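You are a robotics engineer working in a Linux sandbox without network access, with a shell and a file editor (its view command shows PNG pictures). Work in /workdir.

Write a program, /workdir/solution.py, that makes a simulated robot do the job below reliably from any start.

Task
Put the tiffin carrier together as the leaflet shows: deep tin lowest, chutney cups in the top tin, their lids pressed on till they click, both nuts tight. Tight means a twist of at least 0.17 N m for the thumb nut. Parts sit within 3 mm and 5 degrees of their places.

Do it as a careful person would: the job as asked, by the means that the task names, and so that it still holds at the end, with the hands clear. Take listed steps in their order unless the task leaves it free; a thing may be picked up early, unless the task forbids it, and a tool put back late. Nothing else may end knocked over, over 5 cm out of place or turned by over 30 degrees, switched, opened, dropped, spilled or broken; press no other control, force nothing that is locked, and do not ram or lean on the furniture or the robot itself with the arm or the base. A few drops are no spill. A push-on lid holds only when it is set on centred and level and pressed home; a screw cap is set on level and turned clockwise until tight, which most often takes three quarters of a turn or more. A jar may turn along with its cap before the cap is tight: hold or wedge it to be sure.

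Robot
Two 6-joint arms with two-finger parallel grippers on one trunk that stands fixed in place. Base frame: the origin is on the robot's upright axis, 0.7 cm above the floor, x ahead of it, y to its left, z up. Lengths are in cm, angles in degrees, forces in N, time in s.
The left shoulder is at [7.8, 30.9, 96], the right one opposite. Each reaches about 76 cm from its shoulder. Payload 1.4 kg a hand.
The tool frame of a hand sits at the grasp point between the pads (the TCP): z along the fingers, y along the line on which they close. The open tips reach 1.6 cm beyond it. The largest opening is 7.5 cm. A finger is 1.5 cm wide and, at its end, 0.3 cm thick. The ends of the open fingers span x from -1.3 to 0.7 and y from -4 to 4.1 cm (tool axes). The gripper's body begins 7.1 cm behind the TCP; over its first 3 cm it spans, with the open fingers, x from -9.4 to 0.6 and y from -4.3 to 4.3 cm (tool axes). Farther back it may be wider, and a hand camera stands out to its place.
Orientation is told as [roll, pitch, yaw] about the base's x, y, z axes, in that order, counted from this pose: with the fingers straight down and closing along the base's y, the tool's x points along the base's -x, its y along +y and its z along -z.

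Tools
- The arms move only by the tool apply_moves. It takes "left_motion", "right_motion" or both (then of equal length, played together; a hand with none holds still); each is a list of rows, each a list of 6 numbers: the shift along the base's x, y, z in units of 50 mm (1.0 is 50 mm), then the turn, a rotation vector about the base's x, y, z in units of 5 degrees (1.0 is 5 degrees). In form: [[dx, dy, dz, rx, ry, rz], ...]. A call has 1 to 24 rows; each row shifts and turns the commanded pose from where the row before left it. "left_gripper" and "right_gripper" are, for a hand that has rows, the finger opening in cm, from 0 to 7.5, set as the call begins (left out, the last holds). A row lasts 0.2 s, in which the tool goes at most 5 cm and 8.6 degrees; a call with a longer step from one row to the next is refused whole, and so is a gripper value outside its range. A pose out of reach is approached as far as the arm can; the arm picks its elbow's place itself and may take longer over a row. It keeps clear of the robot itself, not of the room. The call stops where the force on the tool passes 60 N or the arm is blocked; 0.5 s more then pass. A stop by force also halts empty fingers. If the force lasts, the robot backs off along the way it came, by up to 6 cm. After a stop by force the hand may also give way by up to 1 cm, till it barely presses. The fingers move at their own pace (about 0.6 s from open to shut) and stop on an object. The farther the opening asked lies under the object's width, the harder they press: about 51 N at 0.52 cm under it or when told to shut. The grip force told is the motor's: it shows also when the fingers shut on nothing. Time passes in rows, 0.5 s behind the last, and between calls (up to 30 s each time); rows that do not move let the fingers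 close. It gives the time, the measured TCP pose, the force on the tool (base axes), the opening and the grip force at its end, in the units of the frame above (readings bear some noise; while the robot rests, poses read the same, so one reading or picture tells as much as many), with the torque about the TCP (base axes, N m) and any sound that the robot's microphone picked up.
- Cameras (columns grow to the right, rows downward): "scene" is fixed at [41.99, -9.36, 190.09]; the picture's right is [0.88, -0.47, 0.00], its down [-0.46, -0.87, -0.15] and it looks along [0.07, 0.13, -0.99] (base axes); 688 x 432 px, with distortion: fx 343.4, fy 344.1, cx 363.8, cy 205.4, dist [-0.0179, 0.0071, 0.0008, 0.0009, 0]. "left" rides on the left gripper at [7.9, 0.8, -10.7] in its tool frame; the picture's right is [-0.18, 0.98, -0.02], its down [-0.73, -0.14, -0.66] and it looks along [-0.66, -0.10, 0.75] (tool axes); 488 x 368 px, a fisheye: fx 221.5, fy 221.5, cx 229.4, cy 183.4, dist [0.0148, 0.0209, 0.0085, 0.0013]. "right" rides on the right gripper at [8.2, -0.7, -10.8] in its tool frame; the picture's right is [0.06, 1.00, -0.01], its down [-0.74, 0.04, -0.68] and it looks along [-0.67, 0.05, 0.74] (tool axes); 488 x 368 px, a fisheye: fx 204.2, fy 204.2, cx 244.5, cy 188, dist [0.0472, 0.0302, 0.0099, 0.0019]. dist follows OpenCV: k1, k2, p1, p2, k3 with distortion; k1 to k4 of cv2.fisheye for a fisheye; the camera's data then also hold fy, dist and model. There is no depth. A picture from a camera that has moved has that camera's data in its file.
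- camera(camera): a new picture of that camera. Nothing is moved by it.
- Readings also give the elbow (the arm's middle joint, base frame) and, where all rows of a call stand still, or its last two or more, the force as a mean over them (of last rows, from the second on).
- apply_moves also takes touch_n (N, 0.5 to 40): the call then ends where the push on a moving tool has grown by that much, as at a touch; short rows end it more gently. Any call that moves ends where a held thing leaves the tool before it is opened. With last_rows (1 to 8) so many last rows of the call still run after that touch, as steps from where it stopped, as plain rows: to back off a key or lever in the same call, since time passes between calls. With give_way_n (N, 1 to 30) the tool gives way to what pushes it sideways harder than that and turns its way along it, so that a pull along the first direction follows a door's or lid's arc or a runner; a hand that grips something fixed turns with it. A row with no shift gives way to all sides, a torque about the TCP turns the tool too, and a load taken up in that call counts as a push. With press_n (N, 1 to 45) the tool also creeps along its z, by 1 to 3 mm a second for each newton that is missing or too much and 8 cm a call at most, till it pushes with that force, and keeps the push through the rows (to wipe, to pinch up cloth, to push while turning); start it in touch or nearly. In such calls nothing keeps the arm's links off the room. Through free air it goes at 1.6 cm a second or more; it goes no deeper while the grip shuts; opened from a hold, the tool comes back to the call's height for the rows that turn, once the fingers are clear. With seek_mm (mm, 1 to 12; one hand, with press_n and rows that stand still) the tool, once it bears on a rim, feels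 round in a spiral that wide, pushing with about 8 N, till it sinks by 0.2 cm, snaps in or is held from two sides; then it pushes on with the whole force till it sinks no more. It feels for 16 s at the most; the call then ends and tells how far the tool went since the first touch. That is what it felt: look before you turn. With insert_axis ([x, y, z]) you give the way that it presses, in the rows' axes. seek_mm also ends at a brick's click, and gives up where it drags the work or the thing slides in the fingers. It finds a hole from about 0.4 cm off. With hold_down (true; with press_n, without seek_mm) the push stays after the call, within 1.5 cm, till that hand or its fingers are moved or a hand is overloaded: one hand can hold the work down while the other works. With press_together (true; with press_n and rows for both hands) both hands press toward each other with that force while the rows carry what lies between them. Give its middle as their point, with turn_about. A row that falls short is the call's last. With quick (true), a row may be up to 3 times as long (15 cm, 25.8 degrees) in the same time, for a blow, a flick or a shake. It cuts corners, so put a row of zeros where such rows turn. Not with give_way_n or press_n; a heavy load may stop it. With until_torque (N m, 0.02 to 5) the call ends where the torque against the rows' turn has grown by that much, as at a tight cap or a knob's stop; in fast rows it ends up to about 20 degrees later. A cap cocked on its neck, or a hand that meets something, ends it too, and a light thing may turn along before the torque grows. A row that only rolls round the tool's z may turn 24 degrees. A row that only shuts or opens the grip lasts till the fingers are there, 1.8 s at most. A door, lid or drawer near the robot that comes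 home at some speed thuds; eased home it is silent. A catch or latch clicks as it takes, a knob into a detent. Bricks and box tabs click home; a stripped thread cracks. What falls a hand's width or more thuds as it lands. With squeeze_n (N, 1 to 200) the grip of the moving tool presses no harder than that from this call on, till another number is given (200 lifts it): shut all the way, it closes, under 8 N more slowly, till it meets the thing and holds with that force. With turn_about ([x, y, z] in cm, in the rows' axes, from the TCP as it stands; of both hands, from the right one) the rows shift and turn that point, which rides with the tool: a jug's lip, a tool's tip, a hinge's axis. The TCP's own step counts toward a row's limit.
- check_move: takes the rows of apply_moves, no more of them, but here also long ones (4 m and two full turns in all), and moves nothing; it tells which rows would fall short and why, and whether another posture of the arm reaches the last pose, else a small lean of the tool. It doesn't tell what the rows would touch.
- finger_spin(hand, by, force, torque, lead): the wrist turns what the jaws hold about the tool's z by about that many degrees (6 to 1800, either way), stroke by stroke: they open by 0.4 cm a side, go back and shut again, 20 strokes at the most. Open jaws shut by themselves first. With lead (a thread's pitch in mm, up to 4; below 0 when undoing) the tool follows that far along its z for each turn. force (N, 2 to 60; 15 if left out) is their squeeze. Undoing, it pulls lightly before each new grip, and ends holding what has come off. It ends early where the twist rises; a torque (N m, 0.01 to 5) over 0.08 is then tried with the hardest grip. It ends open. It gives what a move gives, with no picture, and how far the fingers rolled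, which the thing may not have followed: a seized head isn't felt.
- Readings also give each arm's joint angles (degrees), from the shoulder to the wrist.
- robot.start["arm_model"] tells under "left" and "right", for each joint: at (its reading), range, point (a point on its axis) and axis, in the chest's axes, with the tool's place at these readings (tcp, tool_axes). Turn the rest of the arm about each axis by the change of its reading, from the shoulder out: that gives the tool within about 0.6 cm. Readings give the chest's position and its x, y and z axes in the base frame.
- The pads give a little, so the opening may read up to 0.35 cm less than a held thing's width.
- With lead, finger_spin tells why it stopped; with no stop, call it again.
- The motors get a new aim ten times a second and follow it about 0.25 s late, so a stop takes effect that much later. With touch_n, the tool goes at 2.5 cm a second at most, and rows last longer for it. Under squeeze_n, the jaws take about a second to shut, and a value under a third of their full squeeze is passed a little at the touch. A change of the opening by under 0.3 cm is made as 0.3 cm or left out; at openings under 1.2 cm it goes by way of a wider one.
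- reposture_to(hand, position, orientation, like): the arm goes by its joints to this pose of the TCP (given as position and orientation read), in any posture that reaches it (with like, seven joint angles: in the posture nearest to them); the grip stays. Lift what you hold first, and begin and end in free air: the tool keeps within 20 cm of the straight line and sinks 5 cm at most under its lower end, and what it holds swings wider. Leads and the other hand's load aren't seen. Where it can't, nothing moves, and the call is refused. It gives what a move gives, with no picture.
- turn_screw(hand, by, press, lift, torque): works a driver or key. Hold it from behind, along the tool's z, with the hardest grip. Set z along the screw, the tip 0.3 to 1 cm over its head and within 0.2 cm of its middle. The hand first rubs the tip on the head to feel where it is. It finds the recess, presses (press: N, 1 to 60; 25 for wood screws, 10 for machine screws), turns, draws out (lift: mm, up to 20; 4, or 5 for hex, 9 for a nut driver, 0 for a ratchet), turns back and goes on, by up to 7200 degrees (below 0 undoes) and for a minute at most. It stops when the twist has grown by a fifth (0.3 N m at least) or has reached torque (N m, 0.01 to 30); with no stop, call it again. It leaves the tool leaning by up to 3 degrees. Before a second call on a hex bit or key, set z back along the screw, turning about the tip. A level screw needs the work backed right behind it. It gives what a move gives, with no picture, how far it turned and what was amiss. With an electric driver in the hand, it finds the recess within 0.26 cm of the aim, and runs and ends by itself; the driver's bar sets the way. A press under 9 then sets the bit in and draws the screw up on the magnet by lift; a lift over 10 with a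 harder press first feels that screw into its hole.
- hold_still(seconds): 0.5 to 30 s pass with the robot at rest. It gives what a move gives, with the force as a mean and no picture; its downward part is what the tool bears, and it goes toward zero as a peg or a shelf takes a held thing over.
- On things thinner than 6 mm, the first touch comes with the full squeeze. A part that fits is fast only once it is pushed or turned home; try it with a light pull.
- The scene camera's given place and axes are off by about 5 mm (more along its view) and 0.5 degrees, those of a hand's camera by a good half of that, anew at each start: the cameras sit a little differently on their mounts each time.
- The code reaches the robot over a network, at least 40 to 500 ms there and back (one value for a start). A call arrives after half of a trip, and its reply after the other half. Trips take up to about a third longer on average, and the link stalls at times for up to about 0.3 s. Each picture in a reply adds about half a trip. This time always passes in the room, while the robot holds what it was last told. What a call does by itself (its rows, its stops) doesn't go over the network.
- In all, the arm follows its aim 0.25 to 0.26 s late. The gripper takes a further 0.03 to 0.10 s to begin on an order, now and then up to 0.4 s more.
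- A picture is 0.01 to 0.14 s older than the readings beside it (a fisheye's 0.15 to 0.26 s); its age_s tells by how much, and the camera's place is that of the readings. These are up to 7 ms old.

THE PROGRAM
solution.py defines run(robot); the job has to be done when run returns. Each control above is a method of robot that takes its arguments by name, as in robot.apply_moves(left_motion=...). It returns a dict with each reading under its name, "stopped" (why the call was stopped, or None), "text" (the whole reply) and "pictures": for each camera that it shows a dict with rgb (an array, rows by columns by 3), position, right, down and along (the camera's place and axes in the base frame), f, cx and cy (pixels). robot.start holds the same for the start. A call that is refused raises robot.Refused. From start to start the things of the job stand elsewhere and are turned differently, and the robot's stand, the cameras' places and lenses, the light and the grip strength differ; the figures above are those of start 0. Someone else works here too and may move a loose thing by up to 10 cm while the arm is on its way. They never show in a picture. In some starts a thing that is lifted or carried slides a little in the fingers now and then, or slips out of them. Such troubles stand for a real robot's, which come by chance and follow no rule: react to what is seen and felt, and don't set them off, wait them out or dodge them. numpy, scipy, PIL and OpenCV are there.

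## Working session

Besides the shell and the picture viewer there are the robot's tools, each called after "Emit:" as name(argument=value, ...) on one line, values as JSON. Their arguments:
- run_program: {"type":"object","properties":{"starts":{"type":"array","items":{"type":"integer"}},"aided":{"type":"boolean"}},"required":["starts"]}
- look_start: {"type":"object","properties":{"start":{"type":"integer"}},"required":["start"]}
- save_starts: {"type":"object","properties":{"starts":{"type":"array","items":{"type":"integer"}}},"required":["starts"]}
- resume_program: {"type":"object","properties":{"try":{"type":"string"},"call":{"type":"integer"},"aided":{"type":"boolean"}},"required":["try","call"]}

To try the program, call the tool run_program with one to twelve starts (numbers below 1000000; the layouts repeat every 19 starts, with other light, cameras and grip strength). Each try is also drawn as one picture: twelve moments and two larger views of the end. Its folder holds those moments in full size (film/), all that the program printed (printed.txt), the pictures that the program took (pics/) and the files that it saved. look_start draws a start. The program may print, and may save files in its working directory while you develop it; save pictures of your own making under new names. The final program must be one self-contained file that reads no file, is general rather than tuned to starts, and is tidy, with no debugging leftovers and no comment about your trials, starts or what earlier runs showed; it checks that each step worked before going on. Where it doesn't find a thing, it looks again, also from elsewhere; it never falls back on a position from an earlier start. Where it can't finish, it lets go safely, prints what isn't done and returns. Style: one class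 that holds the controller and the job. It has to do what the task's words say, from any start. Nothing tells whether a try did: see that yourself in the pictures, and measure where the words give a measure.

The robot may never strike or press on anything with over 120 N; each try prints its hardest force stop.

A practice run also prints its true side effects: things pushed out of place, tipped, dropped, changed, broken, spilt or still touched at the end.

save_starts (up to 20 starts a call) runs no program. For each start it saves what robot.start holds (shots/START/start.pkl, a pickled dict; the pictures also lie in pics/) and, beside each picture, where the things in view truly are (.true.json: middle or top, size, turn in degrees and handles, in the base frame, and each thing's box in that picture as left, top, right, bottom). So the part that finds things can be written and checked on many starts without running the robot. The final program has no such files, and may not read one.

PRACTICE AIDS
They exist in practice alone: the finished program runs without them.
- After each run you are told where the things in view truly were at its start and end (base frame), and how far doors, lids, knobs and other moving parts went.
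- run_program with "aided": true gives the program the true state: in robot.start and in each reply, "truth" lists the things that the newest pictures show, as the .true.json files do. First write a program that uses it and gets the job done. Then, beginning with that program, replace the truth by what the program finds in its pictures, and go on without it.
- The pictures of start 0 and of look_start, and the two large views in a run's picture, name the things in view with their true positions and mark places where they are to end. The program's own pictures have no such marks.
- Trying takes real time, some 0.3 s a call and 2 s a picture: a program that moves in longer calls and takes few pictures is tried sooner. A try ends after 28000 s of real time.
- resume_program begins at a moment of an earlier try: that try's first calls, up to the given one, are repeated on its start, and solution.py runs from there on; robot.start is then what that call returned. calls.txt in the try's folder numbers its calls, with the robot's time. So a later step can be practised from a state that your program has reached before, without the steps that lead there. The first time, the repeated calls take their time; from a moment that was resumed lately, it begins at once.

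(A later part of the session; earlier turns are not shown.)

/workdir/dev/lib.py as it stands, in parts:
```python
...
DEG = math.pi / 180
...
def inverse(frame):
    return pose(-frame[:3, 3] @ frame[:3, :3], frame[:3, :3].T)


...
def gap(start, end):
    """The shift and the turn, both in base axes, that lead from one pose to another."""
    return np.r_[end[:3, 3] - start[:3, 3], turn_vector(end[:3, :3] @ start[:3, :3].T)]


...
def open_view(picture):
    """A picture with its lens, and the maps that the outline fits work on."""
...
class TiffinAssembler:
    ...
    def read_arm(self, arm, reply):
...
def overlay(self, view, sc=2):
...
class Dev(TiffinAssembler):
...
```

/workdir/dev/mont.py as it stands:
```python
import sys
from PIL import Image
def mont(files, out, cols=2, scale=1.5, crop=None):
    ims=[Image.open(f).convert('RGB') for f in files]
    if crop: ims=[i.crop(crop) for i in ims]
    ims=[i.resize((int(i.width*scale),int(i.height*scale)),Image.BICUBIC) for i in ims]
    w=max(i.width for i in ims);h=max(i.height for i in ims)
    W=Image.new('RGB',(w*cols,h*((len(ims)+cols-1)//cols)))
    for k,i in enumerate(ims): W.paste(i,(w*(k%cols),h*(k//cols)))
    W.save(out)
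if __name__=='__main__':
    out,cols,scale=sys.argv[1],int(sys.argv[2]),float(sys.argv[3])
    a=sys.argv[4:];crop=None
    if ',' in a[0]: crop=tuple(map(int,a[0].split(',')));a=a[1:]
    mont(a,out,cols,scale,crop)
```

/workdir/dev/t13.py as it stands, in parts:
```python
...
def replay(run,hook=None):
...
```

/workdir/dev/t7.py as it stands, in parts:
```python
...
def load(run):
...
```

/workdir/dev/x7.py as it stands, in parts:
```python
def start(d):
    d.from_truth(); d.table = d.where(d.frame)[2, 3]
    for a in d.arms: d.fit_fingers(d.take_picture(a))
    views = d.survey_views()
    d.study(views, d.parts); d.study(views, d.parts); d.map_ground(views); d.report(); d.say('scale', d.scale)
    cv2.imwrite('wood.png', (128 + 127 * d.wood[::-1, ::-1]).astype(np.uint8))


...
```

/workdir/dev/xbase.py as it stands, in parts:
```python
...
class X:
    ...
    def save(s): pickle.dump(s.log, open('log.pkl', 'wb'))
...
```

```bash
cd /workdir/runs; cut -c1-190 010_start2/out.txt | grep -v '^ ' | tail -n +15
```

```text
[25] scale 1.0405409136268988
[25] plan deep tin left cost 2.0 tilt 30 1.6s
[29]     follow deep tin [0.53, 0.53, 0.53] moved [ 0.01  0.02 -0.09] [-0.1  0.2  0.5] 
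[37]     lower 0.09 of 0.00 in 8 calls miss [ 0.07 -0.08] lag [0.16 0.05 0.29]
[38]     follow deep tin [0.55, 0.54] moved [ 0.02  0.01 -0.06] [-0.   0.1  0.2] 
[43]     lower 0.04 of 0.00 in 5 calls miss [-0.16 -0.04] lag [-0.03 -0.03  0.14]
[48]     lower 0.04 of 0.00 in 5 calls miss [0.04 0.05] lag [ 0.11 -0.02  0.29]
[49]   shut 0.32 59.5
[51]     follow deep tin [0.52, 0.53, 0.51] moved [-0.13  0.04 -0.  ] [ 1.  -0.5  2.3] 
[51] deep tin    true [43.9, 33.9, 80.5] 140.0 2 err [-0.05 -0.08  0.02] yaw 1.1 tilt 2.2
[56]     follow deep tin [0.48, 0.49, 0.5] moved [0.01 0.01 0.  ] [ 0.  -0.1 -0.5] 
[56]     follow frame [0.48, 0.27, 0.28] moved [ 0.01 -0.01 -0.01] [ 0.   0.  -0.1] 
[66]     lower 0.10 of 0.00 in 10 calls miss [-0.02 -0.1  -0.06 -0.09] lag [-0.45  0.22 -0.66]
[68]     follow deep tin [0.49, 0.48, 0.48] moved [ 0.    0.03 -0.01] [ 0.  -0.  -0.1] 
[68]     follow frame [0.59, 0.63, 0.38] moved [ 0.04  0.02 -0.01] [-0. -0. -0.] 
[89]     lower -0.06 of 1.30 in 21 calls miss [ 0.22 -0.17  0.2  -0.16] lag [ 0.09 -0.    0.42]
[91]     follow deep tin [0.44, 0.49, 0.49] moved [ 0.03 -0.03  0.14] [ 0.1 -0.9 -0.5] 
[91]     follow frame [0.6, 0.41, 0.41] moved [0.01 0.02 0.01] [-0.  0.  0.] 
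[91]   seat error deep tin [ 0.38 11.13] z/s 11.62
[91] deep tin    true [48.3, -4.2, 88.7] 73.0 2 err [ 0.5   0.07 -0.14] yaw 0.8 tilt 1.5
[91] frame       true [48.5, -3.9, 82.1] -106.0 0 err [ 0.14  0.07 -0.22] yaw 0.4 tilt 0.2
[96]     lower 0.09 of 0.00 in 4 calls miss [ 0.02 -0.09  0.02 -0.09] lag [-0.39  0.15 -0.36]
[98]     follow deep tin [0.48, 0.48, 0.47] moved [ 0.02 -0.01 -0.06] [-0.2  0.3  0.1] 
[98]     follow frame [0.39, 0.39, 0.39] moved [-0.01 -0.01 -0.  ] [0. 0. 0.] 
[111]     lower -0.09 of 1.30 in 13 calls miss [ 0.29 -0.07  0.33 -0.08] lag [-0.07  0.15  0.46]
[113]     follow deep tin [0.48, 0.48, 0.47] moved [-0.02  0.    0.04] [ 0.1 -0.2 -0.1] 
[113]     follow frame [0.59, 0.41, 0.4] moved [0.02 0.02 0.  ] [-0.   0.  -0.1] 
[113]   seat error deep tin [ 0.28 11.07] z/s 11.59
[113] deep tin    true [48.4, -4.1, 88.6] 74.0 1 err [ 0.48  0.1  -0.08] yaw 0.5 tilt 1.1
[113] frame       true [48.5, -3.9, 82.1] -106.0 0 err [ 0.15  0.08 -0.23] yaw 0.4 tilt 0.2
[116]     lower 0.01 of 0.00 in 2 calls miss [-0.03 -0.12 -0.04 -0.12] lag [-0.36  0.17 -0.33]
[118]     follow deep tin [0.49, 0.48, 0.47] moved [-0.01  0.   -0.01] [-0.1  0.3 -0. ] 
[118]     follow frame [0.6, 0.4, 0.4] moved [ 0.  0. -0.] [-0.  0. -0.] 
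[133]     lower -0.05 of 1.30 in 15 calls miss [ 0.12 -0.05  0.12 -0.05] lag [ 0.01 -0.05  0.68]
[135]     follow deep tin [0.48, 0.5, 0.49] moved [-0.02  0.05  0.09] [ 0.4 -0.6  0. ] 
[135]     follow frame [0.62, 0.42, 0.42] moved [0.01 0.02 0.  ] [-0.  0. -0.] 
[135]   seat error deep tin [ 0.17 11.1 ] z/s 11.59
[135] deep tin    true [48.3, -4.1, 88.7] 73.0 2 err [ 0.4   0.15 -0.19] yaw 1.4 tilt 1.2
[135] frame       true [48.5, -3.9, 82.1] -106.0 0 err [ 0.17  0.1  -0.23] yaw 0.3 tilt 0.2
[136]     lower 0.25 of 0.00 in 0 calls miss [-0.45  0.23 -0.42  0.22] lag [-0.44  0.31 -0.67]
[138]     follow deep tin [0.5, 0.49, 0.5] moved [ 0.   -0.02 -0.03] [-0.4  0.4  0.1] 
[138]     follow frame [0.64, 0.38, 0.39] moved [ 0. -0. -0.] [-0. -0.  0.] 
[154]     lower -0.05 of 1.30 in 16 calls miss [ 0.23 -0.16  0.25 -0.17] lag [ 0.01 -0.13  0.36]
[156]     follow deep tin [0.49, 0.5, 0.49] moved [ 0.   -0.02 -0.01] [-0.2 -0.1 -0.1] 
[156]     follow frame [0.56, 0.41, 0.41] moved [0.01 0.01 0.  ] [-0.   0.   0.3] 
[156]   seat error deep tin [ 0.34 11.07] z/s 11.50
[156] deep tin    true [48.5, -4.2, 88.5] 73.0 2 err [ 0.46  0.21 -0.08] yaw 1.3 tilt 1.5
[156] frame       true [48.5, -4.0, 82.2] -106.0 1 err [ 0.18  0.21 -0.33] yaw 0.6 tilt 0.2
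[161]     lower 0.06 of 0.00 in 4 calls miss [0.11 0.17 0.16 0.15] lag [-0.22  0.38 -0.22]
[163]     follow deep tin [0.5, 0.48, 0.49] moved [-0.04 -0.08 -0.09] [-0.3  0.2  0. ] 
[163]     follow frame [0.63, 0.67, 0.42] moved [ 0.01 -0.02 -0.01] [-0.  -0.   0.1] 
[181]     lower 1.41 of 1.30 in 18 calls miss [ 0.01  0.    0.04 -0.01] lag [0.18 0.   0.07]
[183]     follow deep tin [0.51, 0.53, 0.53] moved [0.12 0.   0.07] [ 0.  -0.  -0.1] 
[183]     follow frame [0.62, 0.64, 0.65] moved [-0.04 -0.07  0.02] [-0.   0.  -0.5] 
[183]   seat error deep tin [0.09 9.56] z/s 10.11
[183] deep tin    true [48.4, -3.9, 87.1] 74.0 1 err [ 0.18  0.12 -0.13] yaw 0.1 tilt 0.4
[183] frame       true [48.4, -4.0, 82.1] -106.0 0 err [ 0.2   0.13 -0.24] yaw 0.2 tilt 0.2
[202]     lower -0.15 of 1.20 in 19 calls miss [-0.05 -0.01 -0.02 -0.02] lag [0.13 0.3  1.1 ]
[202]   seat error deep tin [0.05 0.15] z/s 1.09
[202] deep tin    true [48.4, -3.9, 77.7] 74.0 1 err [ 0.17  0.   -0.11] yaw 0.3 tilt 0.3
[202] frame       true [48.4, -3.9, 82.1] -106.0 0 err [ 0.2   0.03 -0.24] yaw 0.2 tilt 0.2
[207]     follow frame [0.47, 0.48, 0.48] moved [0.03 0.   0.01] [ 0.   0.  -0.4] 
[207]   seat error deep tin [0.17 0.19] z/s 1.08
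[207] deep tin    true [48.4, -4.0, 77.7] 74.0 0 err [ 0.11  0.18 -0.12] yaw 0.2 tilt 0.4
[207] frame       true [48.4, -3.9, 82.1] -106.0 0 err [ 0.23  0.03 -0.22] yaw -0.2 tilt 0.2
[207] plan shallow tin left cost 1.8 tilt 25 0.9s
[211]     follow shallow tin [0.66, 0.66, 0.66] moved [ 0.04 -0.01 -0.05] [-0.2 -0.6  0.2] 
[218]     lower -0.01 of 0.00 in 7 calls miss [ 0.01 -0.05] lag [ 0.09 -0.    0.21]
[219]     follow shallow tin [0.62, 0.62] moved [-0.01 -0.01 -0.03] [ 0.1 -0.1  0.1] 
[225]     lower 0.03 of 0.00 in 6 calls miss [-0.01  0.02] lag [ 0.1  -0.04  0.34]
[229]     lower 0.15 of 0.00 in 4 calls miss [-0.13  0.07] lag [-0.05  0.07  0.14]
[230]   shut 0.32 59.0
[232]     follow shallow tin [0.57, 0.57, 0.59] moved [-0.07  0.09  0.05] [-0.   1.2 -0.8] 
[232] shallow tin true [43.3, 12.9, 79.8] -38.0 2 err [ 0.11 -0.03 -0.13] yaw 0.2 tilt 1.4
Traceback (most recent call last):
<run_path>.Trouble: the left arm was stopped: out of reach
[233] real 232 s, cpu 17 s
```

```bash
cd /workdir/dev; cat > show.py <<'E'
import pickle,numpy as np,sys
np.set_printoptions(precision=2,suppress=True,linewidth=170)
run,arm,a,b=sys.argv[1],sys.argv[2],int(sys.argv[3]),int(sys.argv[4])
L=pickle.load(open(f'/workdir/runs/{run}/log.pkl','rb'))
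p=np.array(L[0][2][arm+'_position'])
for i,(n,kw,rep) in enumerate(L[:b+1]):
    if arm+'_motion' in kw: p=p+np.array(kw[arm+'_motion'])[:,:3].sum(0)*5
    if i>=a:
        if n=='camera':
            for c,q in rep['pictures'].items(): print(i,'camera',c,q['position'],q.get('age_s'))
        else: print(i,rep['time_s'],np.array(rep[arm+'_position']),'lag',np.array(rep[arm+'_position'])-p,np.array(rep[arm+'_orientation']),np.array(rep[arm+'_ft_force']),np.array(rep[arm+'_moment']),rep[arm+'_width'])
E
python3 show.py 010_start5 left 62 106; cd ..; python3 dev/mont.py v/a.png 2 0.8 runs/010_start2/ov_0097.jpg runs/010_start2/ov_0098.jpg runs/010_start15/ov_0029.jpg runs/010_start5/ov_0051.jpg
```

```text
62 87.9 [45.91 -8.05 91.69] lag [-0.26  0.33 -0.74] [  1.9 -32.8 -67.4] [ 1.6 -1.6  0.2] [-0.02  0.04  0.01] 0.31
63 88.9 [45.87 -8.06 91.38] lag [-0.3   0.33 -0.83] [  1.9 -32.8 -67.3] [ 1.8 -1.7 -1.4] [-0.02  0.08 -0.04] 0.31
64 89.8 [45.88 -8.12 91.28] lag [-0.32  0.28 -0.73] [  2.  -32.9 -67.4] [ 7.3 -5.4 -0.2] [ 0.03  0.11 -0.03] 0.31
65 90.9 [45.9  -8.12 91.08] lag [-0.32  0.26 -0.73] [  1.9 -33.  -67.3] [ 7.3 -6.1  0.7] [ 0.05  0.1  -0.05] 0.31
66 camera left [41.29  3.77 95.57] 0.245
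67 camera right [ 44.1  -32.01 101.37] 0.251
68 93.1 [45.92 -8.04 90.9 ] lag [-0.26  0.31 -0.91] [  1.9 -32.9 -67.2] [ 1.4 -1.  -1.3] [-0.03  0.05 -0.01] 0.31
69 94.1 [45.92 -8.04 90.9 ] lag [-0.21  0.31 -0.91] [  1.9 -32.9 -67.2] [ 1.3 -1.5 -0.7] [ 0.    0.09 -0.04] 0.31
70 95.0 [45.87 -8.02 90.87] lag [-0.21  0.33 -0.94] [  1.9 -32.9 -67.2] [ 2.4 -1.3 -0.1] [0.05 0.09 0.  ] 0.31
71 96.0 [45.8  -8.01 90.81] lag [-0.25  0.34 -0.76] [  1.5 -32.8 -66.5] [-0.7  0.4 -1.5] [ 0.03  0.06 -0.02] 0.31
72 96.9 [45.81 -8.05 90.79] lag [-0.25  0.32 -0.55] [  1.7 -32.9 -67. ] [-1.4  0.8 -0.9] [-0.02  0.06  0.01] 0.31
73 97.9 [45.84 -8.1  90.69] lag [-0.22  0.26 -0.43] [  1.8 -33.  -67. ] [ 5.5 -5.5  0.3] [ 0.02  0.09 -0.01] 0.31
74 98.9 [45.76 -7.96 90.32] lag [-0.28  0.38 -0.6 ] [  1.6 -32.7 -66.9] [ 0.8 -0.8 -0.3] [ 0.04  0.06 -0.01] 0.31
75 99.8 [45.76 -7.96 90.31] lag [-0.3   0.42 -0.61] [  1.6 -32.7 -66.9] [ 1.2 -1.1 -0.5] [ 0.01  0.12 -0.02] 0.31
76 100.8 [45.76 -7.96 90.31] lag [-0.32  0.46 -0.61] [  1.6 -32.7 -66.9] [ 1.3 -0.5 -0.9] [-0.03  0.05  0.  ] 0.31
77 101.7 [45.97 -7.95 90.37] lag [-0.13  0.51 -0.35] [  1.8 -33.1 -66.9] [ 5.8 -4.6  0.3] [0.06 0.12 0.02] 0.31
78 102.7 [45.82 -8.09 90.31] lag [-0.21  0.41 -0.41] [  1.8 -33.  -67. ] [-0.2 -0.3 -1.1] [-0.01  0.09  0.01] 0.31
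79 103.6 [45.82 -8.05 90.24] lag [-0.2   0.43 -0.28] [  2.  -32.6 -67.2] [-6.4  5.4 -2.2] [-0.06  0.    0.07] 0.31
80 104.6 [45.8  -8.07 90.12] lag [-0.21  0.41 -0.2 ] [  2.  -32.6 -67.2] [ 0.  -0.1 -0.2] [-0.03  0.06 -0.01] 0.31
81 105.6 [45.78 -8.08 89.98] lag [-0.23  0.39 -0.14] [  1.9 -32.5 -67.2] [ 0.3  0.1 -0.6] [-0.03  0.09  0.02] 0.31
82 106.6 [45.82 -8.1  89.76] lag [-0.2   0.36 -0.16] [  2.  -32.6 -67.2] [ 0.  -0.6  0.5] [-0.04  0.1   0.03] 0.31
83 107.6 [45.95 -7.95 89.37] lag [-0.06  0.5  -0.35] [  1.9 -32.8 -66.9] [ 7.8 -6.3  0.2] [0.09 0.06 0.01] 0.31
84 108.6 [45.71 -8.12 88.95] lag [-0.24  0.38 -0.57] [  1.8 -32.7 -67. ] [ 1.2 -0.7 -0.2] [0.05 0.06 0.  ] 0.31
85 109.6 [45.69 -8.15 88.97] lag [-0.29  0.33 -0.35] [  1.7 -32.6 -67.1] [ 1.5 -0.4 -1.2] [ 0.    0.03 -0.02] 0.31
86 110.5 [45.75 -8.08 88.91] lag [-0.28  0.36 -0.21] [  1.7 -32.5 -67. ] [-1.8  1.1  0.1] [0.03 0.05 0.01] 0.31
87 camera left [41.15  3.74 93.69] 0.247
88 camera right [ 44.1  -32.01 101.37] 0.23
89 112.8 [45.92 -8.12 88.79] lag [-0.12  0.29  0.57] [  2.2 -32.9 -67.3] [-0.3 -1.4  3.2] [ 0.12 -0.1   0.11] 0.31
90 113.8 [46.25 -8.35 88.6 ] lag [0.28 0.02 1.28] [  2.9 -33.8 -67.5] [ 2.  -2.1  6.7] [ 0.31 -0.23  0.2 ] 0.31
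91 114.8 [46.3  -8.27 88.5 ] lag [ 0.56 -0.05  2.08] [  3.4 -34.1 -67.6] [-1.  -0.5  7.7] [ 0.15 -0.3   0.22] 0.35
92 115.7 [46.29 -8.27 88.42] lag [ 0.79 -0.16  2.9 ] [  3.4 -34.2 -67.7] [-0.9  1.3  9.1] [ 0.24 -0.35  0.27] 0.35
93 116.7 [46.32 -8.33 88.34] lag [ 1.06 -0.33  3.72] [  3.4 -34.4 -67.7] [-3.3  2.8  8. ] [ 0.29 -0.29  0.25] 0.35
94 117.7 [46.49 -8.46 88.19] lag [ 1.49 -0.59  4.47] [  3.7 -34.9 -67.9] [-7.   4.4  8.4] [ 0.27 -0.41  0.33] 0.35
95 118.7 [46.39 -8.6  88.2 ] lag [ 1.72 -0.92  5.38] [  3.3 -34.9 -67.9] [-3.6  2.9 11.3] [ 0.3  -0.48  0.26] 0.35
96 119.7 [46.51 -8.54 88.11] lag [ 2.13 -1.12  6.19] [  3.4 -34.9 -67.8] [-3.7  2.3 13.3] [ 0.23 -0.46  0.27] 0.35
97 120.6 [46.66 -8.64 88.04] lag [ 2.62 -1.45  7.02] [  3.3 -35.1 -67.7] [-3.7  3.8 15.3] [ 0.26 -0.56  0.31] 0.39
98 121.6 [46.66 -8.67 88.04] lag [ 3.04 -1.75  7.02] [  3.4 -34.9 -68.2] [-4.   4.3 13. ] [ 0.03 -0.64  0.32] 0.39
99 122.5 [46.7  -8.66 88.04] lag [ 3.49 -2.02  7.02] [  3.2 -34.7 -67.9] [-6.9  5.7 12.5] [-0.01 -0.7   0.22] 0.39
100 123.4 [46.63 -8.61 88.11] lag [ 3.85 -2.25  7.09] [  2.7 -34.8 -68. ] [-0.7  1.3 12.9] [ 0.   -0.71  0.29] 0.39
101 124.4 [46.42 -8.81 88.02] lag [ 4.03 -2.71  7.9 ] [  2.7 -34.8 -68. ] [-2.   1.8 16.9] [ 0.02 -0.74  0.2 ] 0.39
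102 125.5 [46.44 -8.84 87.87] lag [ 4.36 -3.08  8.65] [  2.8 -34.9 -68.1] [-6.9  7.1 16.1] [ 0.08 -0.79  0.25] 0.39
103 126.4 [46.58 -8.6  87.84] lag [ 4.81 -3.2   8.62] [  2.5 -34.7 -67.8] [-6.4  5.5 15.3] [-0.1  -0.83  0.28] 0.39
104 127.3 [46.51 -8.83 87.82] lag [ 5.12 -3.68  9.5 ] [  2.7 -34.9 -67.9] [-1.5  2.3 18.5] [-0.01 -0.83  0.21] 0.39
105 128.3 [46.59 -8.85 87.67] lag [ 5.54 -4.05 10.25] [  3.  -35.  -68.1] [-4.4  3.  21.3] [ 0.13 -0.93  0.23] 0.43
106 129.8 [44.02 -6.85 80.07] lag [ 3.35 -2.41  2.65] [ -2.8 -25.6 -65.2] [ 0.  -1.4  1.4] [ 0.09 -0.3  -0.01] 0.31
```

View /workdir/v/a.png

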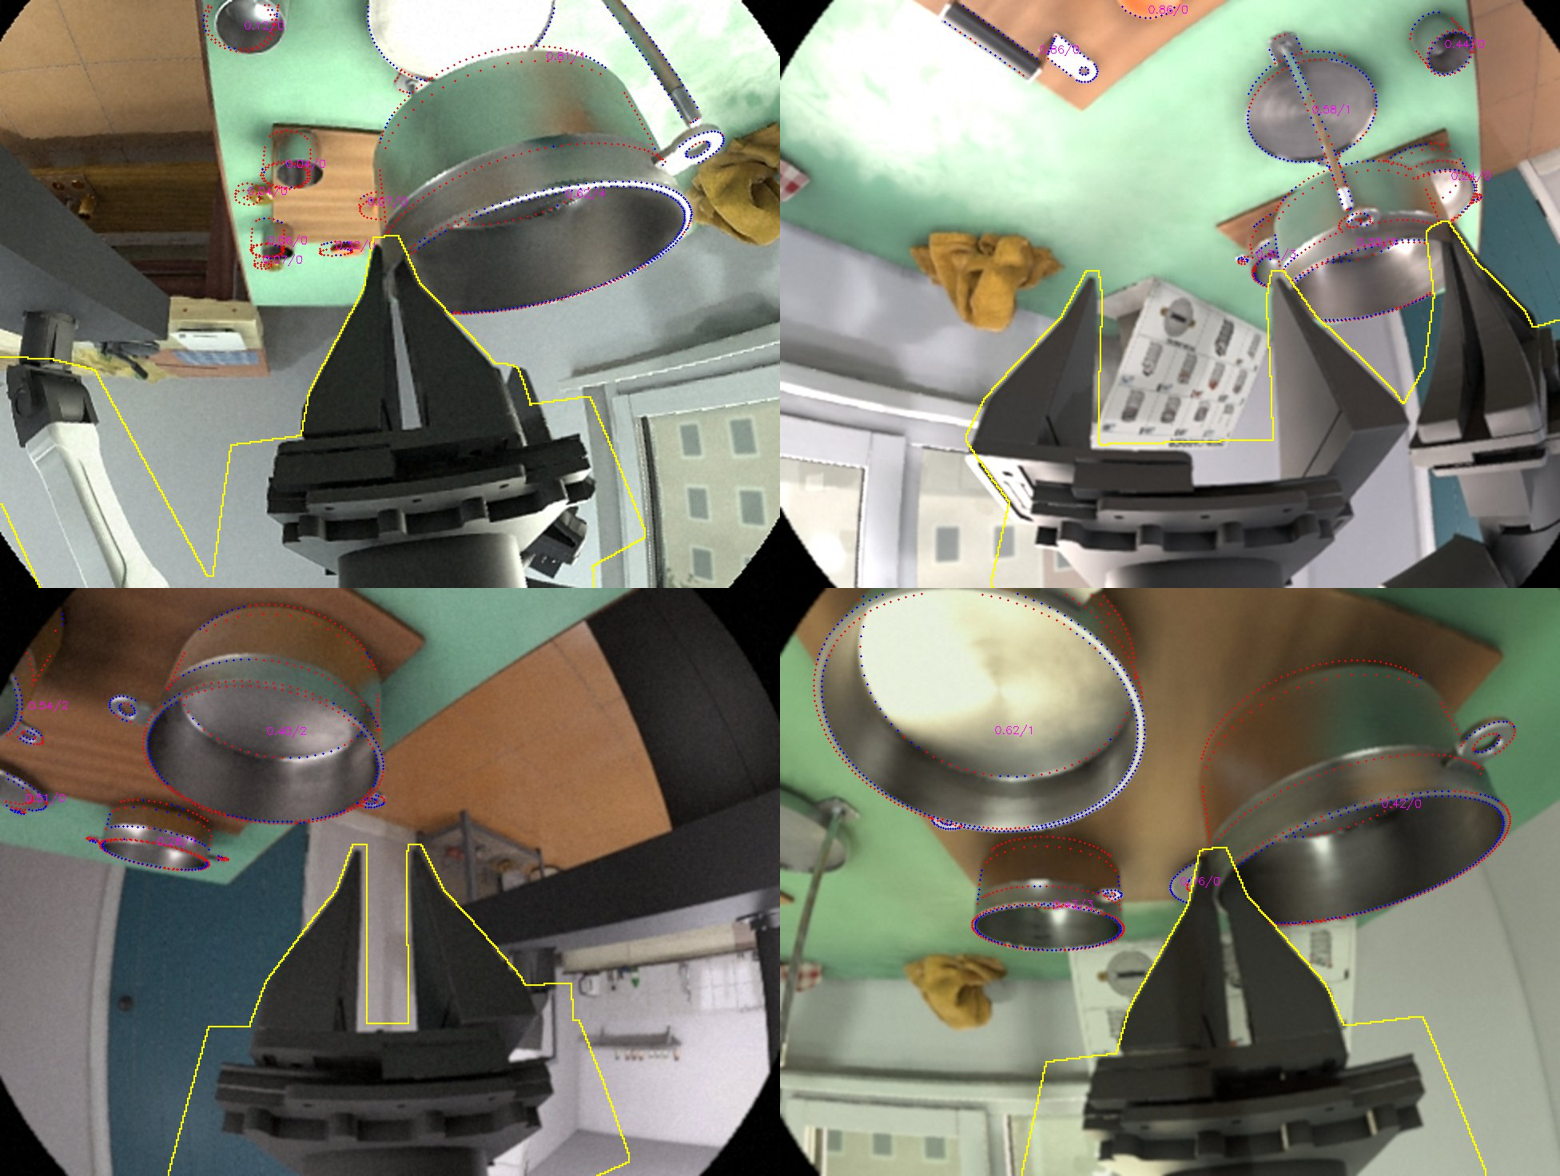

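```bash
cd /workdir/dev; cat > replay.py <<'E'
"""replays a logged run through the present estimator: python3 replay.py RUN experiment"""
import sys
from lib import *
class End(Exception): pass
class Log:
    def __init__(s, run):
        s.L = pickle.load(open(f'/workdir/runs/{run}/log.pkl', 'rb')); s.start = s.L[0][2]; s.truth = s.start.get('truth'); s.log = [0]; s.d = None
    def until(s, test):
        while True:
            if len(s.log) >= len(s.L): raise End()
            n, kw, rep = s.L[len(s.log)]; s.log.append(0)
            if 'truth' in rep: s.truth = rep['truth']
            if 'left_position' in rep:
                for a in s.d.arms: s.d.read_arm(a, rep)
            if test(n, kw): return rep
    def camera(s, camera): return s.until(lambda n, kw: n == 'camera' and kw['camera'] == camera)
class Rep(Dev):
    save_overlays = False
    def __init__(s, run):
        r = Log(run); Dev.__init__(s, r); r.d = s; s.views = {}
    def send(s, *a, **k): pass
    def travel(s, *a, **k): pass
    def lower(s, *a, **k): return 0
    def watch(s, arm, *a, **k): pass
    def set_fingers(s, arm, opening, *a, **k):
        arm.opening = opening
        if opening == 0 or arm.width < 7 and opening < 7.5 and s.robot.L[len(s.robot.log)][0] != 'camera' and arm.grip > 3: s.robot.until(lambda n, kw: arm.name + '_gripper' in kw and (kw[arm.name + '_gripper'] == 0) == (opening == 0))
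    def take_picture(s, arm=None):
        v = Dev.take_picture(s, arm); s.views[v.i] = v; return v
def play(run, exp, stop=None):
    g = dict(globals()); exec(open(f'/workdir/dev/{exp}.py').read(), g); d = Rep(run)
    if stop: d.robot.L = d.robot.L[:stop + 1]
    try: g['body'](d)
    except End: pass
    except Exception: traceback.print_exc()
    return d
if __name__ == '__main__':
    d = play(sys.argv[1], sys.argv[2], int(sys.argv[3]))
    import vis0
    if sys.argv[4:]: vis0.save('/workdir/v/a.png', [cv2.resize(overlay(d, d.views[int(k)]), None, fx=.8, fy=.8, interpolation=cv2.INTER_AREA) for k in sys.argv[4:]], 2)
    for a in d.arms: print(a.name, 'joint', d.mean[a.joint_error][:6], 'foot', d.mean[a.foot_error] * [1, 1, 1, 57, 57, 57], 'mount', d.mean[a.mount_error] * [1, 1, 1, 57, 57, 57], 'tool', d.mean[a.tool_error] * [1, 1, 1, 57, 57, 57])
E
cd /tmp; PYTHONPATH=/workdir/dev python3 /workdir/dev/replay.py 010_start2 x7 60 9 11 13 15 29 56 | cut -c1-200; head -c 900 /workdir/runs/010_start2/pics/$(ls /workdir/runs/010_start2/pics | grep left.json | head -1)
```

```text
{"position": [22.01, 39.11, 106.64], "right": [0.1291, 0.9882, 0.0821], "down": [0.7526, -0.1515, 0.6407], "along": [0.6456, -0.0209, -0.7633], "f": 236.1, "cx": 240.6, "cy": 178.9, "fy": 236.1, "dist": [0.0244, 0.0181, 0.0088, 0.0014], "model": "fisheye", "age_s": 0.199}Traceback (most recent call last):
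  File "/workdir/dev/replay.py", line 3, in <module>
    from lib import *
  File "/workdir/dev/lib.py", line 12, in <module>
    import cv2
ModuleNotFoundError: No module named 'cv2'
```

```bash
cd /workdir/dev; python3 replay.py 010_start2 x7 60 9 11 13 15 29 56 | cut -c1-200; ls *.png; rm -f wood.png
```

```text
[24] frame       true [48.5, -3.9, 82.1] -106.0 0 err [ 0.1   0.04 -0.21] yaw 0.4 tilt 0.2
[24] deep tin    true [45.0, 34.0, 77.4] 138.0 0 err [-0.19 -0.19  0.4 ] yaw 0.4 tilt 0.9
[24] shallow tin true [43.4, 12.7, 76.5] -38.0 0 err [0.11 0.02 0.1 ] yaw 0.7 tilt 0.6
[24] top tin     true [61.0, 12.0, 77.1] -52.0 0 err [ 0.08  0.09 -0.03] yaw 0.2 tilt 0.4
[24] tiffin lid  true [60.6, 28.0, 75.8] -50.0 0 err [ 0.02 -0.07 -0.02] yaw 0.4 tilt 0.2
[24] handle      true [57.4, -28.3, 77.1] 81.0 0 err [-0.03 -0.21 -0.08] yaw 0.7 tilt 0.9
[24] cup         true [34.1, -33.3, 76.1] 169.0 0 err [ 0.22  0.14 -0.16] yaw -0.0 tilt 1.6
[24] cup         true [37.8, -17.8, 76.1] 15.0 0 err [-0.08 -0.09  0.28] yaw -0.0 tilt 2.2
[24] cup         true [35.6, -4.2, 75.4] -35.0 0 err [0.22 0.05 0.  ] yaw 0.0 tilt 1.9
[24] cup lid     true [49.9, -21.7, 75.0] -66.0 0 err [-0.03 -0.16  0.05] yaw -0.0 tilt 3.9
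[24] cup lid     true [47.3, -27.6, 75.0] 152.0 0 err [-0.02 -0.07  0.04] yaw -0.1 tilt 2.4
[24] cup lid     true [42.9, -39.7, 74.7] 69.0 12 err [ 0.    0.08 -0.16] yaw -0.4 tilt 12.0
[24] nut         true [32.0, -44.0, 74.4] 172.0 0 err [0.08 0.08 0.08] yaw -0.0 tilt 2.1
[24] nut         true [33.3, -25.1, 74.5] -139.0 9 err [-0.05 -0.05  0.16] yaw -0.0 tilt 3.9
[24] scale 1.040540913626892
[24] plan deep tin left cost 2.0 tilt 30 0.9s
[29]     follow deep tin [0.53, 0.53, 0.53] moved [ 0.01  0.02 -0.09] [-0.1  0.2  0.5] 
[38]     follow deep tin [0.55, 0.54] moved [ 0.02  0.01 -0.06] [-0.   0.1  0.2] 
[51]     follow deep tin [0.52, 0.53, 0.51] moved [-0.13  0.04 -0.  ] [ 1.  -0.5  2.3] 
[51] deep tin    true [43.9, 33.9, 80.5] 140.0 2 err [-0.05 -0.08  0.02] yaw 1.1 tilt 2.2
[56]     follow deep tin [0.47, 0.5, 0.5] moved [0.02 0.01 0.  ] [ 0.  -0.1 -0.5] 
[56]     follow frame [0.5, 0.27, 0.3] moved [ 0.01 -0.01 -0.01] [ 0.   0.  -0.1] 
left joint [-0.03  0.1   0.08 -4.6   0.22 -0.33] foot [-1.38 -0.54 -0.03 -0.08 -0.99  0.66] mount [-0.2  -0.18 -0.17  0.29  0.31  0.03] tool [ 0.38  0.12 -0.1  -0.74  0.67 -0.25]
right joint [-0.05 -0.1   0.19 -4.66 -1.1  -1.79] foot [-1.51  0.67  0.49 -0.19 -0.27 -1.3 ] mount [ 0.1  -0.03 -0.34  0.11  0.08  0.06] tool [ 0.06 -0.07 -0.07  0.15  0.15  0.15]
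wood.png
```

View /workdir/v/a.png

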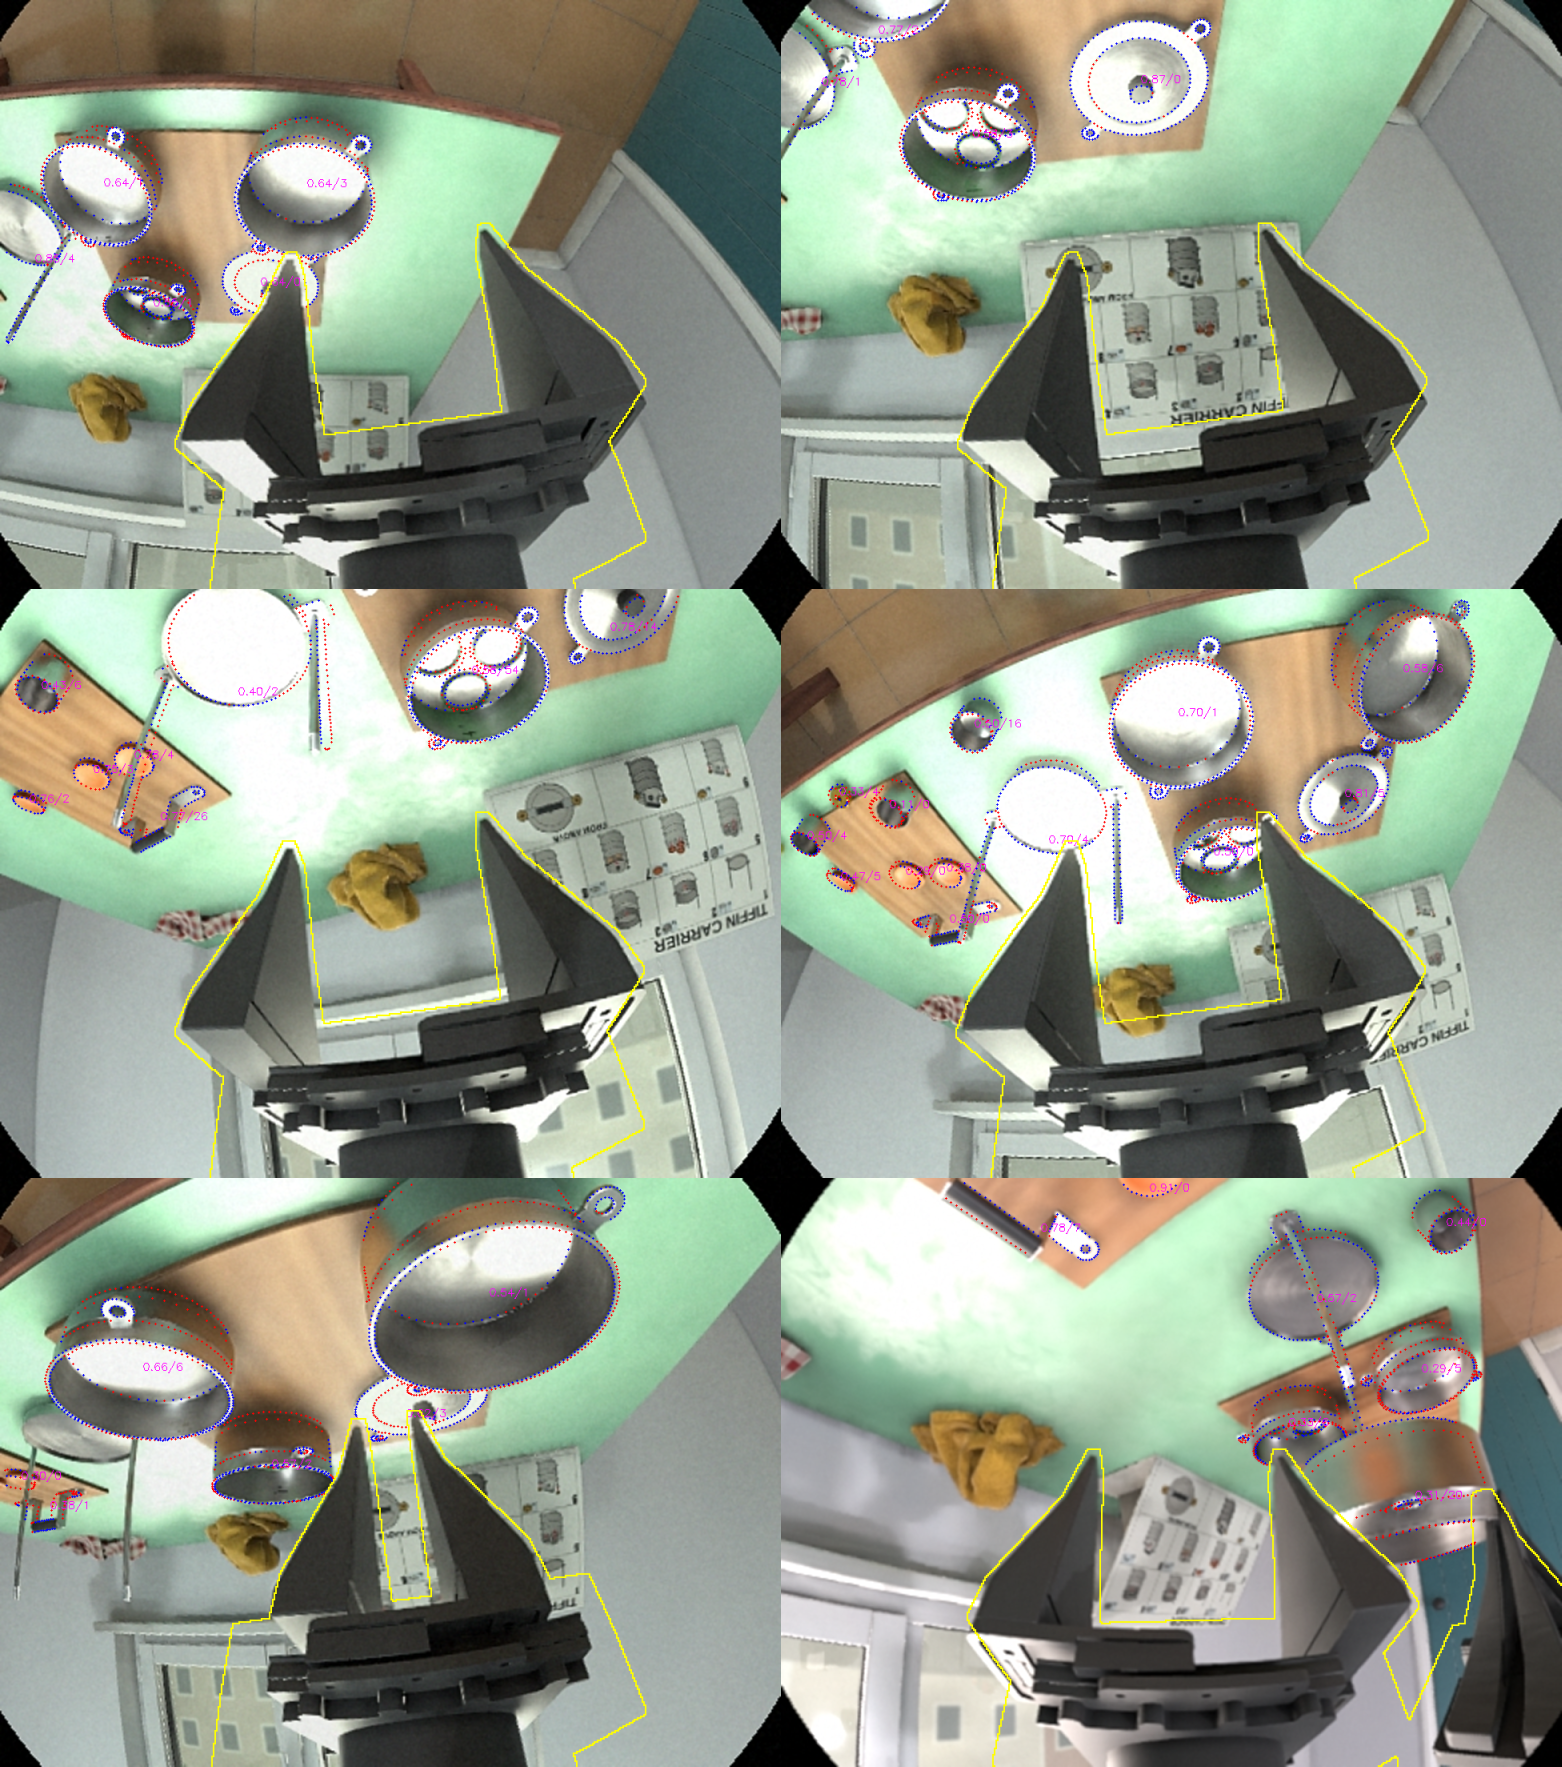

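```bash
cd /workdir/dev; cat > /tmp/q.py <<'E'
from replay import *
for run in ('010_start2','010_start5'):
  r=Log(run); d=Dev(r)
  for i,(n,kw,rep) in enumerate(r.L[:100]):
    if 'left_position' in rep:
        for a in d.arms: d.read_arm(a,rep)
    if n=='camera' and kw['camera']!='scene':
        a=getattr(d,kw['camera']); v=open_view(rep['pictures'][kw['camera']]); e=gap(a.reading,v.given@inverse(a.mount))
        print(i,a.name,e[:3],e[3:]/DEG,a.angles.round())
E
cp /tmp/q.py q.py; python3 q.py
```

```text
1 left [-0.01  0.   -0.  ] [ 0.01  0.01 -0.  ] [-17.   7. 103.  71.  91. -17.]
2 right [-0.    0.01 -0.  ] [0.   0.   0.01] [ 1. 10. 98. 73. 90.  1.]
9 left [-0.02 -0.02 -0.05] [-0.02 -0.01 -0.  ] [-15.  13.  89.  73.  90.  -5.]
11 left [-0.01 -0.05 -0.05] [-0.01  0.02 -0.07] [ 2. 42. 47. 71. 91.  2.]
13 left [-0.01  0.01 -0.04] [-0.   -0.    0.05] [28. 50. 32. 78. 91.  3.]
15 left [-0.02  0.   -0.05] [-0.09 -0.03  0.04] [28. 27. 70. 78. 91. 13.]
18 right [-0.02 -0.03 -0.  ] [-0.01 -0.03 -0.  ] [-14.  13.  89.  73.  90.  -5.]
20 right [-0.02  0.   -0.05] [ 0.01 -0.03 -0.02] [ 2. 42. 46. 72. 91.  2.]
22 right [-0.03  0.   -0.03] [ 0.06  0.03 -0.03] [28. 53. 26. 81. 91.  3.]
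24 right [ 0.    0.01 -0.05] [ 0.07 -0.   -0.03] [28. 27. 70. 78. 91. 13.]
29 left [ 0.   -0.01 -0.03] [-0.04  0.03 -0.02] [  1.  14. 120.  21.  84. -10.]
38 left [ 0.01 -0.01 -0.04] [-0.04 -0.01  0.06] [  1.  18. 122.  13.  84.  -9.]
51 left [ 0.04 -0.02 -0.02] [-0.03 -0.07  0.07] [  1.  18. 122.  15.  84.  -9.]
55 left [-0.01 -0.02 -0.02] [-0.19  0.02  0.04] [ 39.  44.  44.  72.  68. -35.]
56 right [-0.02 -0.02 -0.02] [ 0.02  0.1  -0.03] [ 12.  34.  67.  57.  77. -25.]
67 left [ 0.03 -0.01 -0.05] [-0.1   0.08  0.07] [ 39.  41.  63.  55.  68. -35.]
68 right [-0.02 -0.02 -0.02] [ 0.02  0.1  -0.02] [ 12.  34.  67.  57.  77. -25.]
90 left [-0.01 -0.04 -0.02] [-0.17  0.01  0.03] [ 39.  42.  65.  52.  68. -36.]
91 right [-0.02 -0.02 -0.02] [ 0.02  0.1  -0.03] [ 12.  34.  67.  57.  77. -25.]
97 left [-0.01 -0.03 -0.03] [-0.08 -0.    0.02] [ 38.  42.  61.  56.  68. -35.]
98 right [-0.02 -0.02 -0.02] [ 0.02  0.1  -0.03] [ 12.  34.  67.  57.  77. -25.]
1 left [ 0.01 -0.01  0.  ] [ 0.02 -0.01 -0.02] [-24.  25.  80.  74.  91. -24.]
2 right [-0.01 -0.   -0.  ] [-0.  0. -0.] [-47.  23.  82.  74.  90. -47.]
9 left [ 0.02  0.04 -0.02] [-0.01 -0.03  0.  ] [-15.  13.  92.  70.  89.  -5.]
11 left [ 0.05  0.02 -0.04] [-0.01  0.07  0.07] [ 2. 41. 51. 68. 91.  2.]
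13 left [ 0.02 -0.05  0.09] [-0.08 -0.11 -0.03] [28. 49. 37. 74. 91.  3.]
15 left [ 0.01  0.   -0.  ] [-0.05 -0.04  0.03] [28. 27. 74. 75. 91. 13.]
18 right [-0.   -0.01  0.  ] [ 0.03 -0.02 -0.01] [-14.  13.  92.  70.  90.  -5.]
20 right [-0.01 -0.01  0.01] [ 0.03 -0.08 -0.07] [ 2. 41. 51. 68. 91.  2.]
22 right [-0.03  0.04  0.01] [ 0.02 -0.04 -0.01] [29. 49. 36. 74. 91.  3.]
24 right [-0.01  0.01 -0.02] [ 0.02 -0.02 -0.02] [28. 27. 73. 75. 91. 13.]
29 left [0.02 0.02 0.01] [-0.04 -0.04  0.02] [ 13.  19. 115.  17. 105.  23.]
38 left [0.05 0.18 0.01] [-0.04  0.01  0.18] [ 13.  23. 117.  11. 105.  24.]
51 left [ 0.03  0.04 -0.02] [-0.03 -0.    0.08] [ 13.  23. 116.  13. 105.  24.]
55 left [ 0.01 -0.05  0.01] [-0.06  0.01  0.01] [ 42.  49.  42.  60.  78. -23.]
56 right [-0.01  0.01 -0.  ] [ 0.07 -0.03 -0.01] [  6.  34.  68.  56.  73. -32.]
66 left [ 0.01  0.05 -0.18] [0.03 0.12 0.11] [ 42.  46.  59.  44.  78. -22.]
67 right [-0.    0.01  0.  ] [ 0.07 -0.03 -0.01] [  6.  34.  68.  56.  73. -32.]
87 left [0.02 0.01 0.04] [-0.11  0.    0.01] [ 42.  47.  63.  40.  78. -21.]
88 right [-0.    0.01  0.  ] [ 0.07 -0.03 -0.01] [  6.  34.  68.  56.  73. -32.]
```

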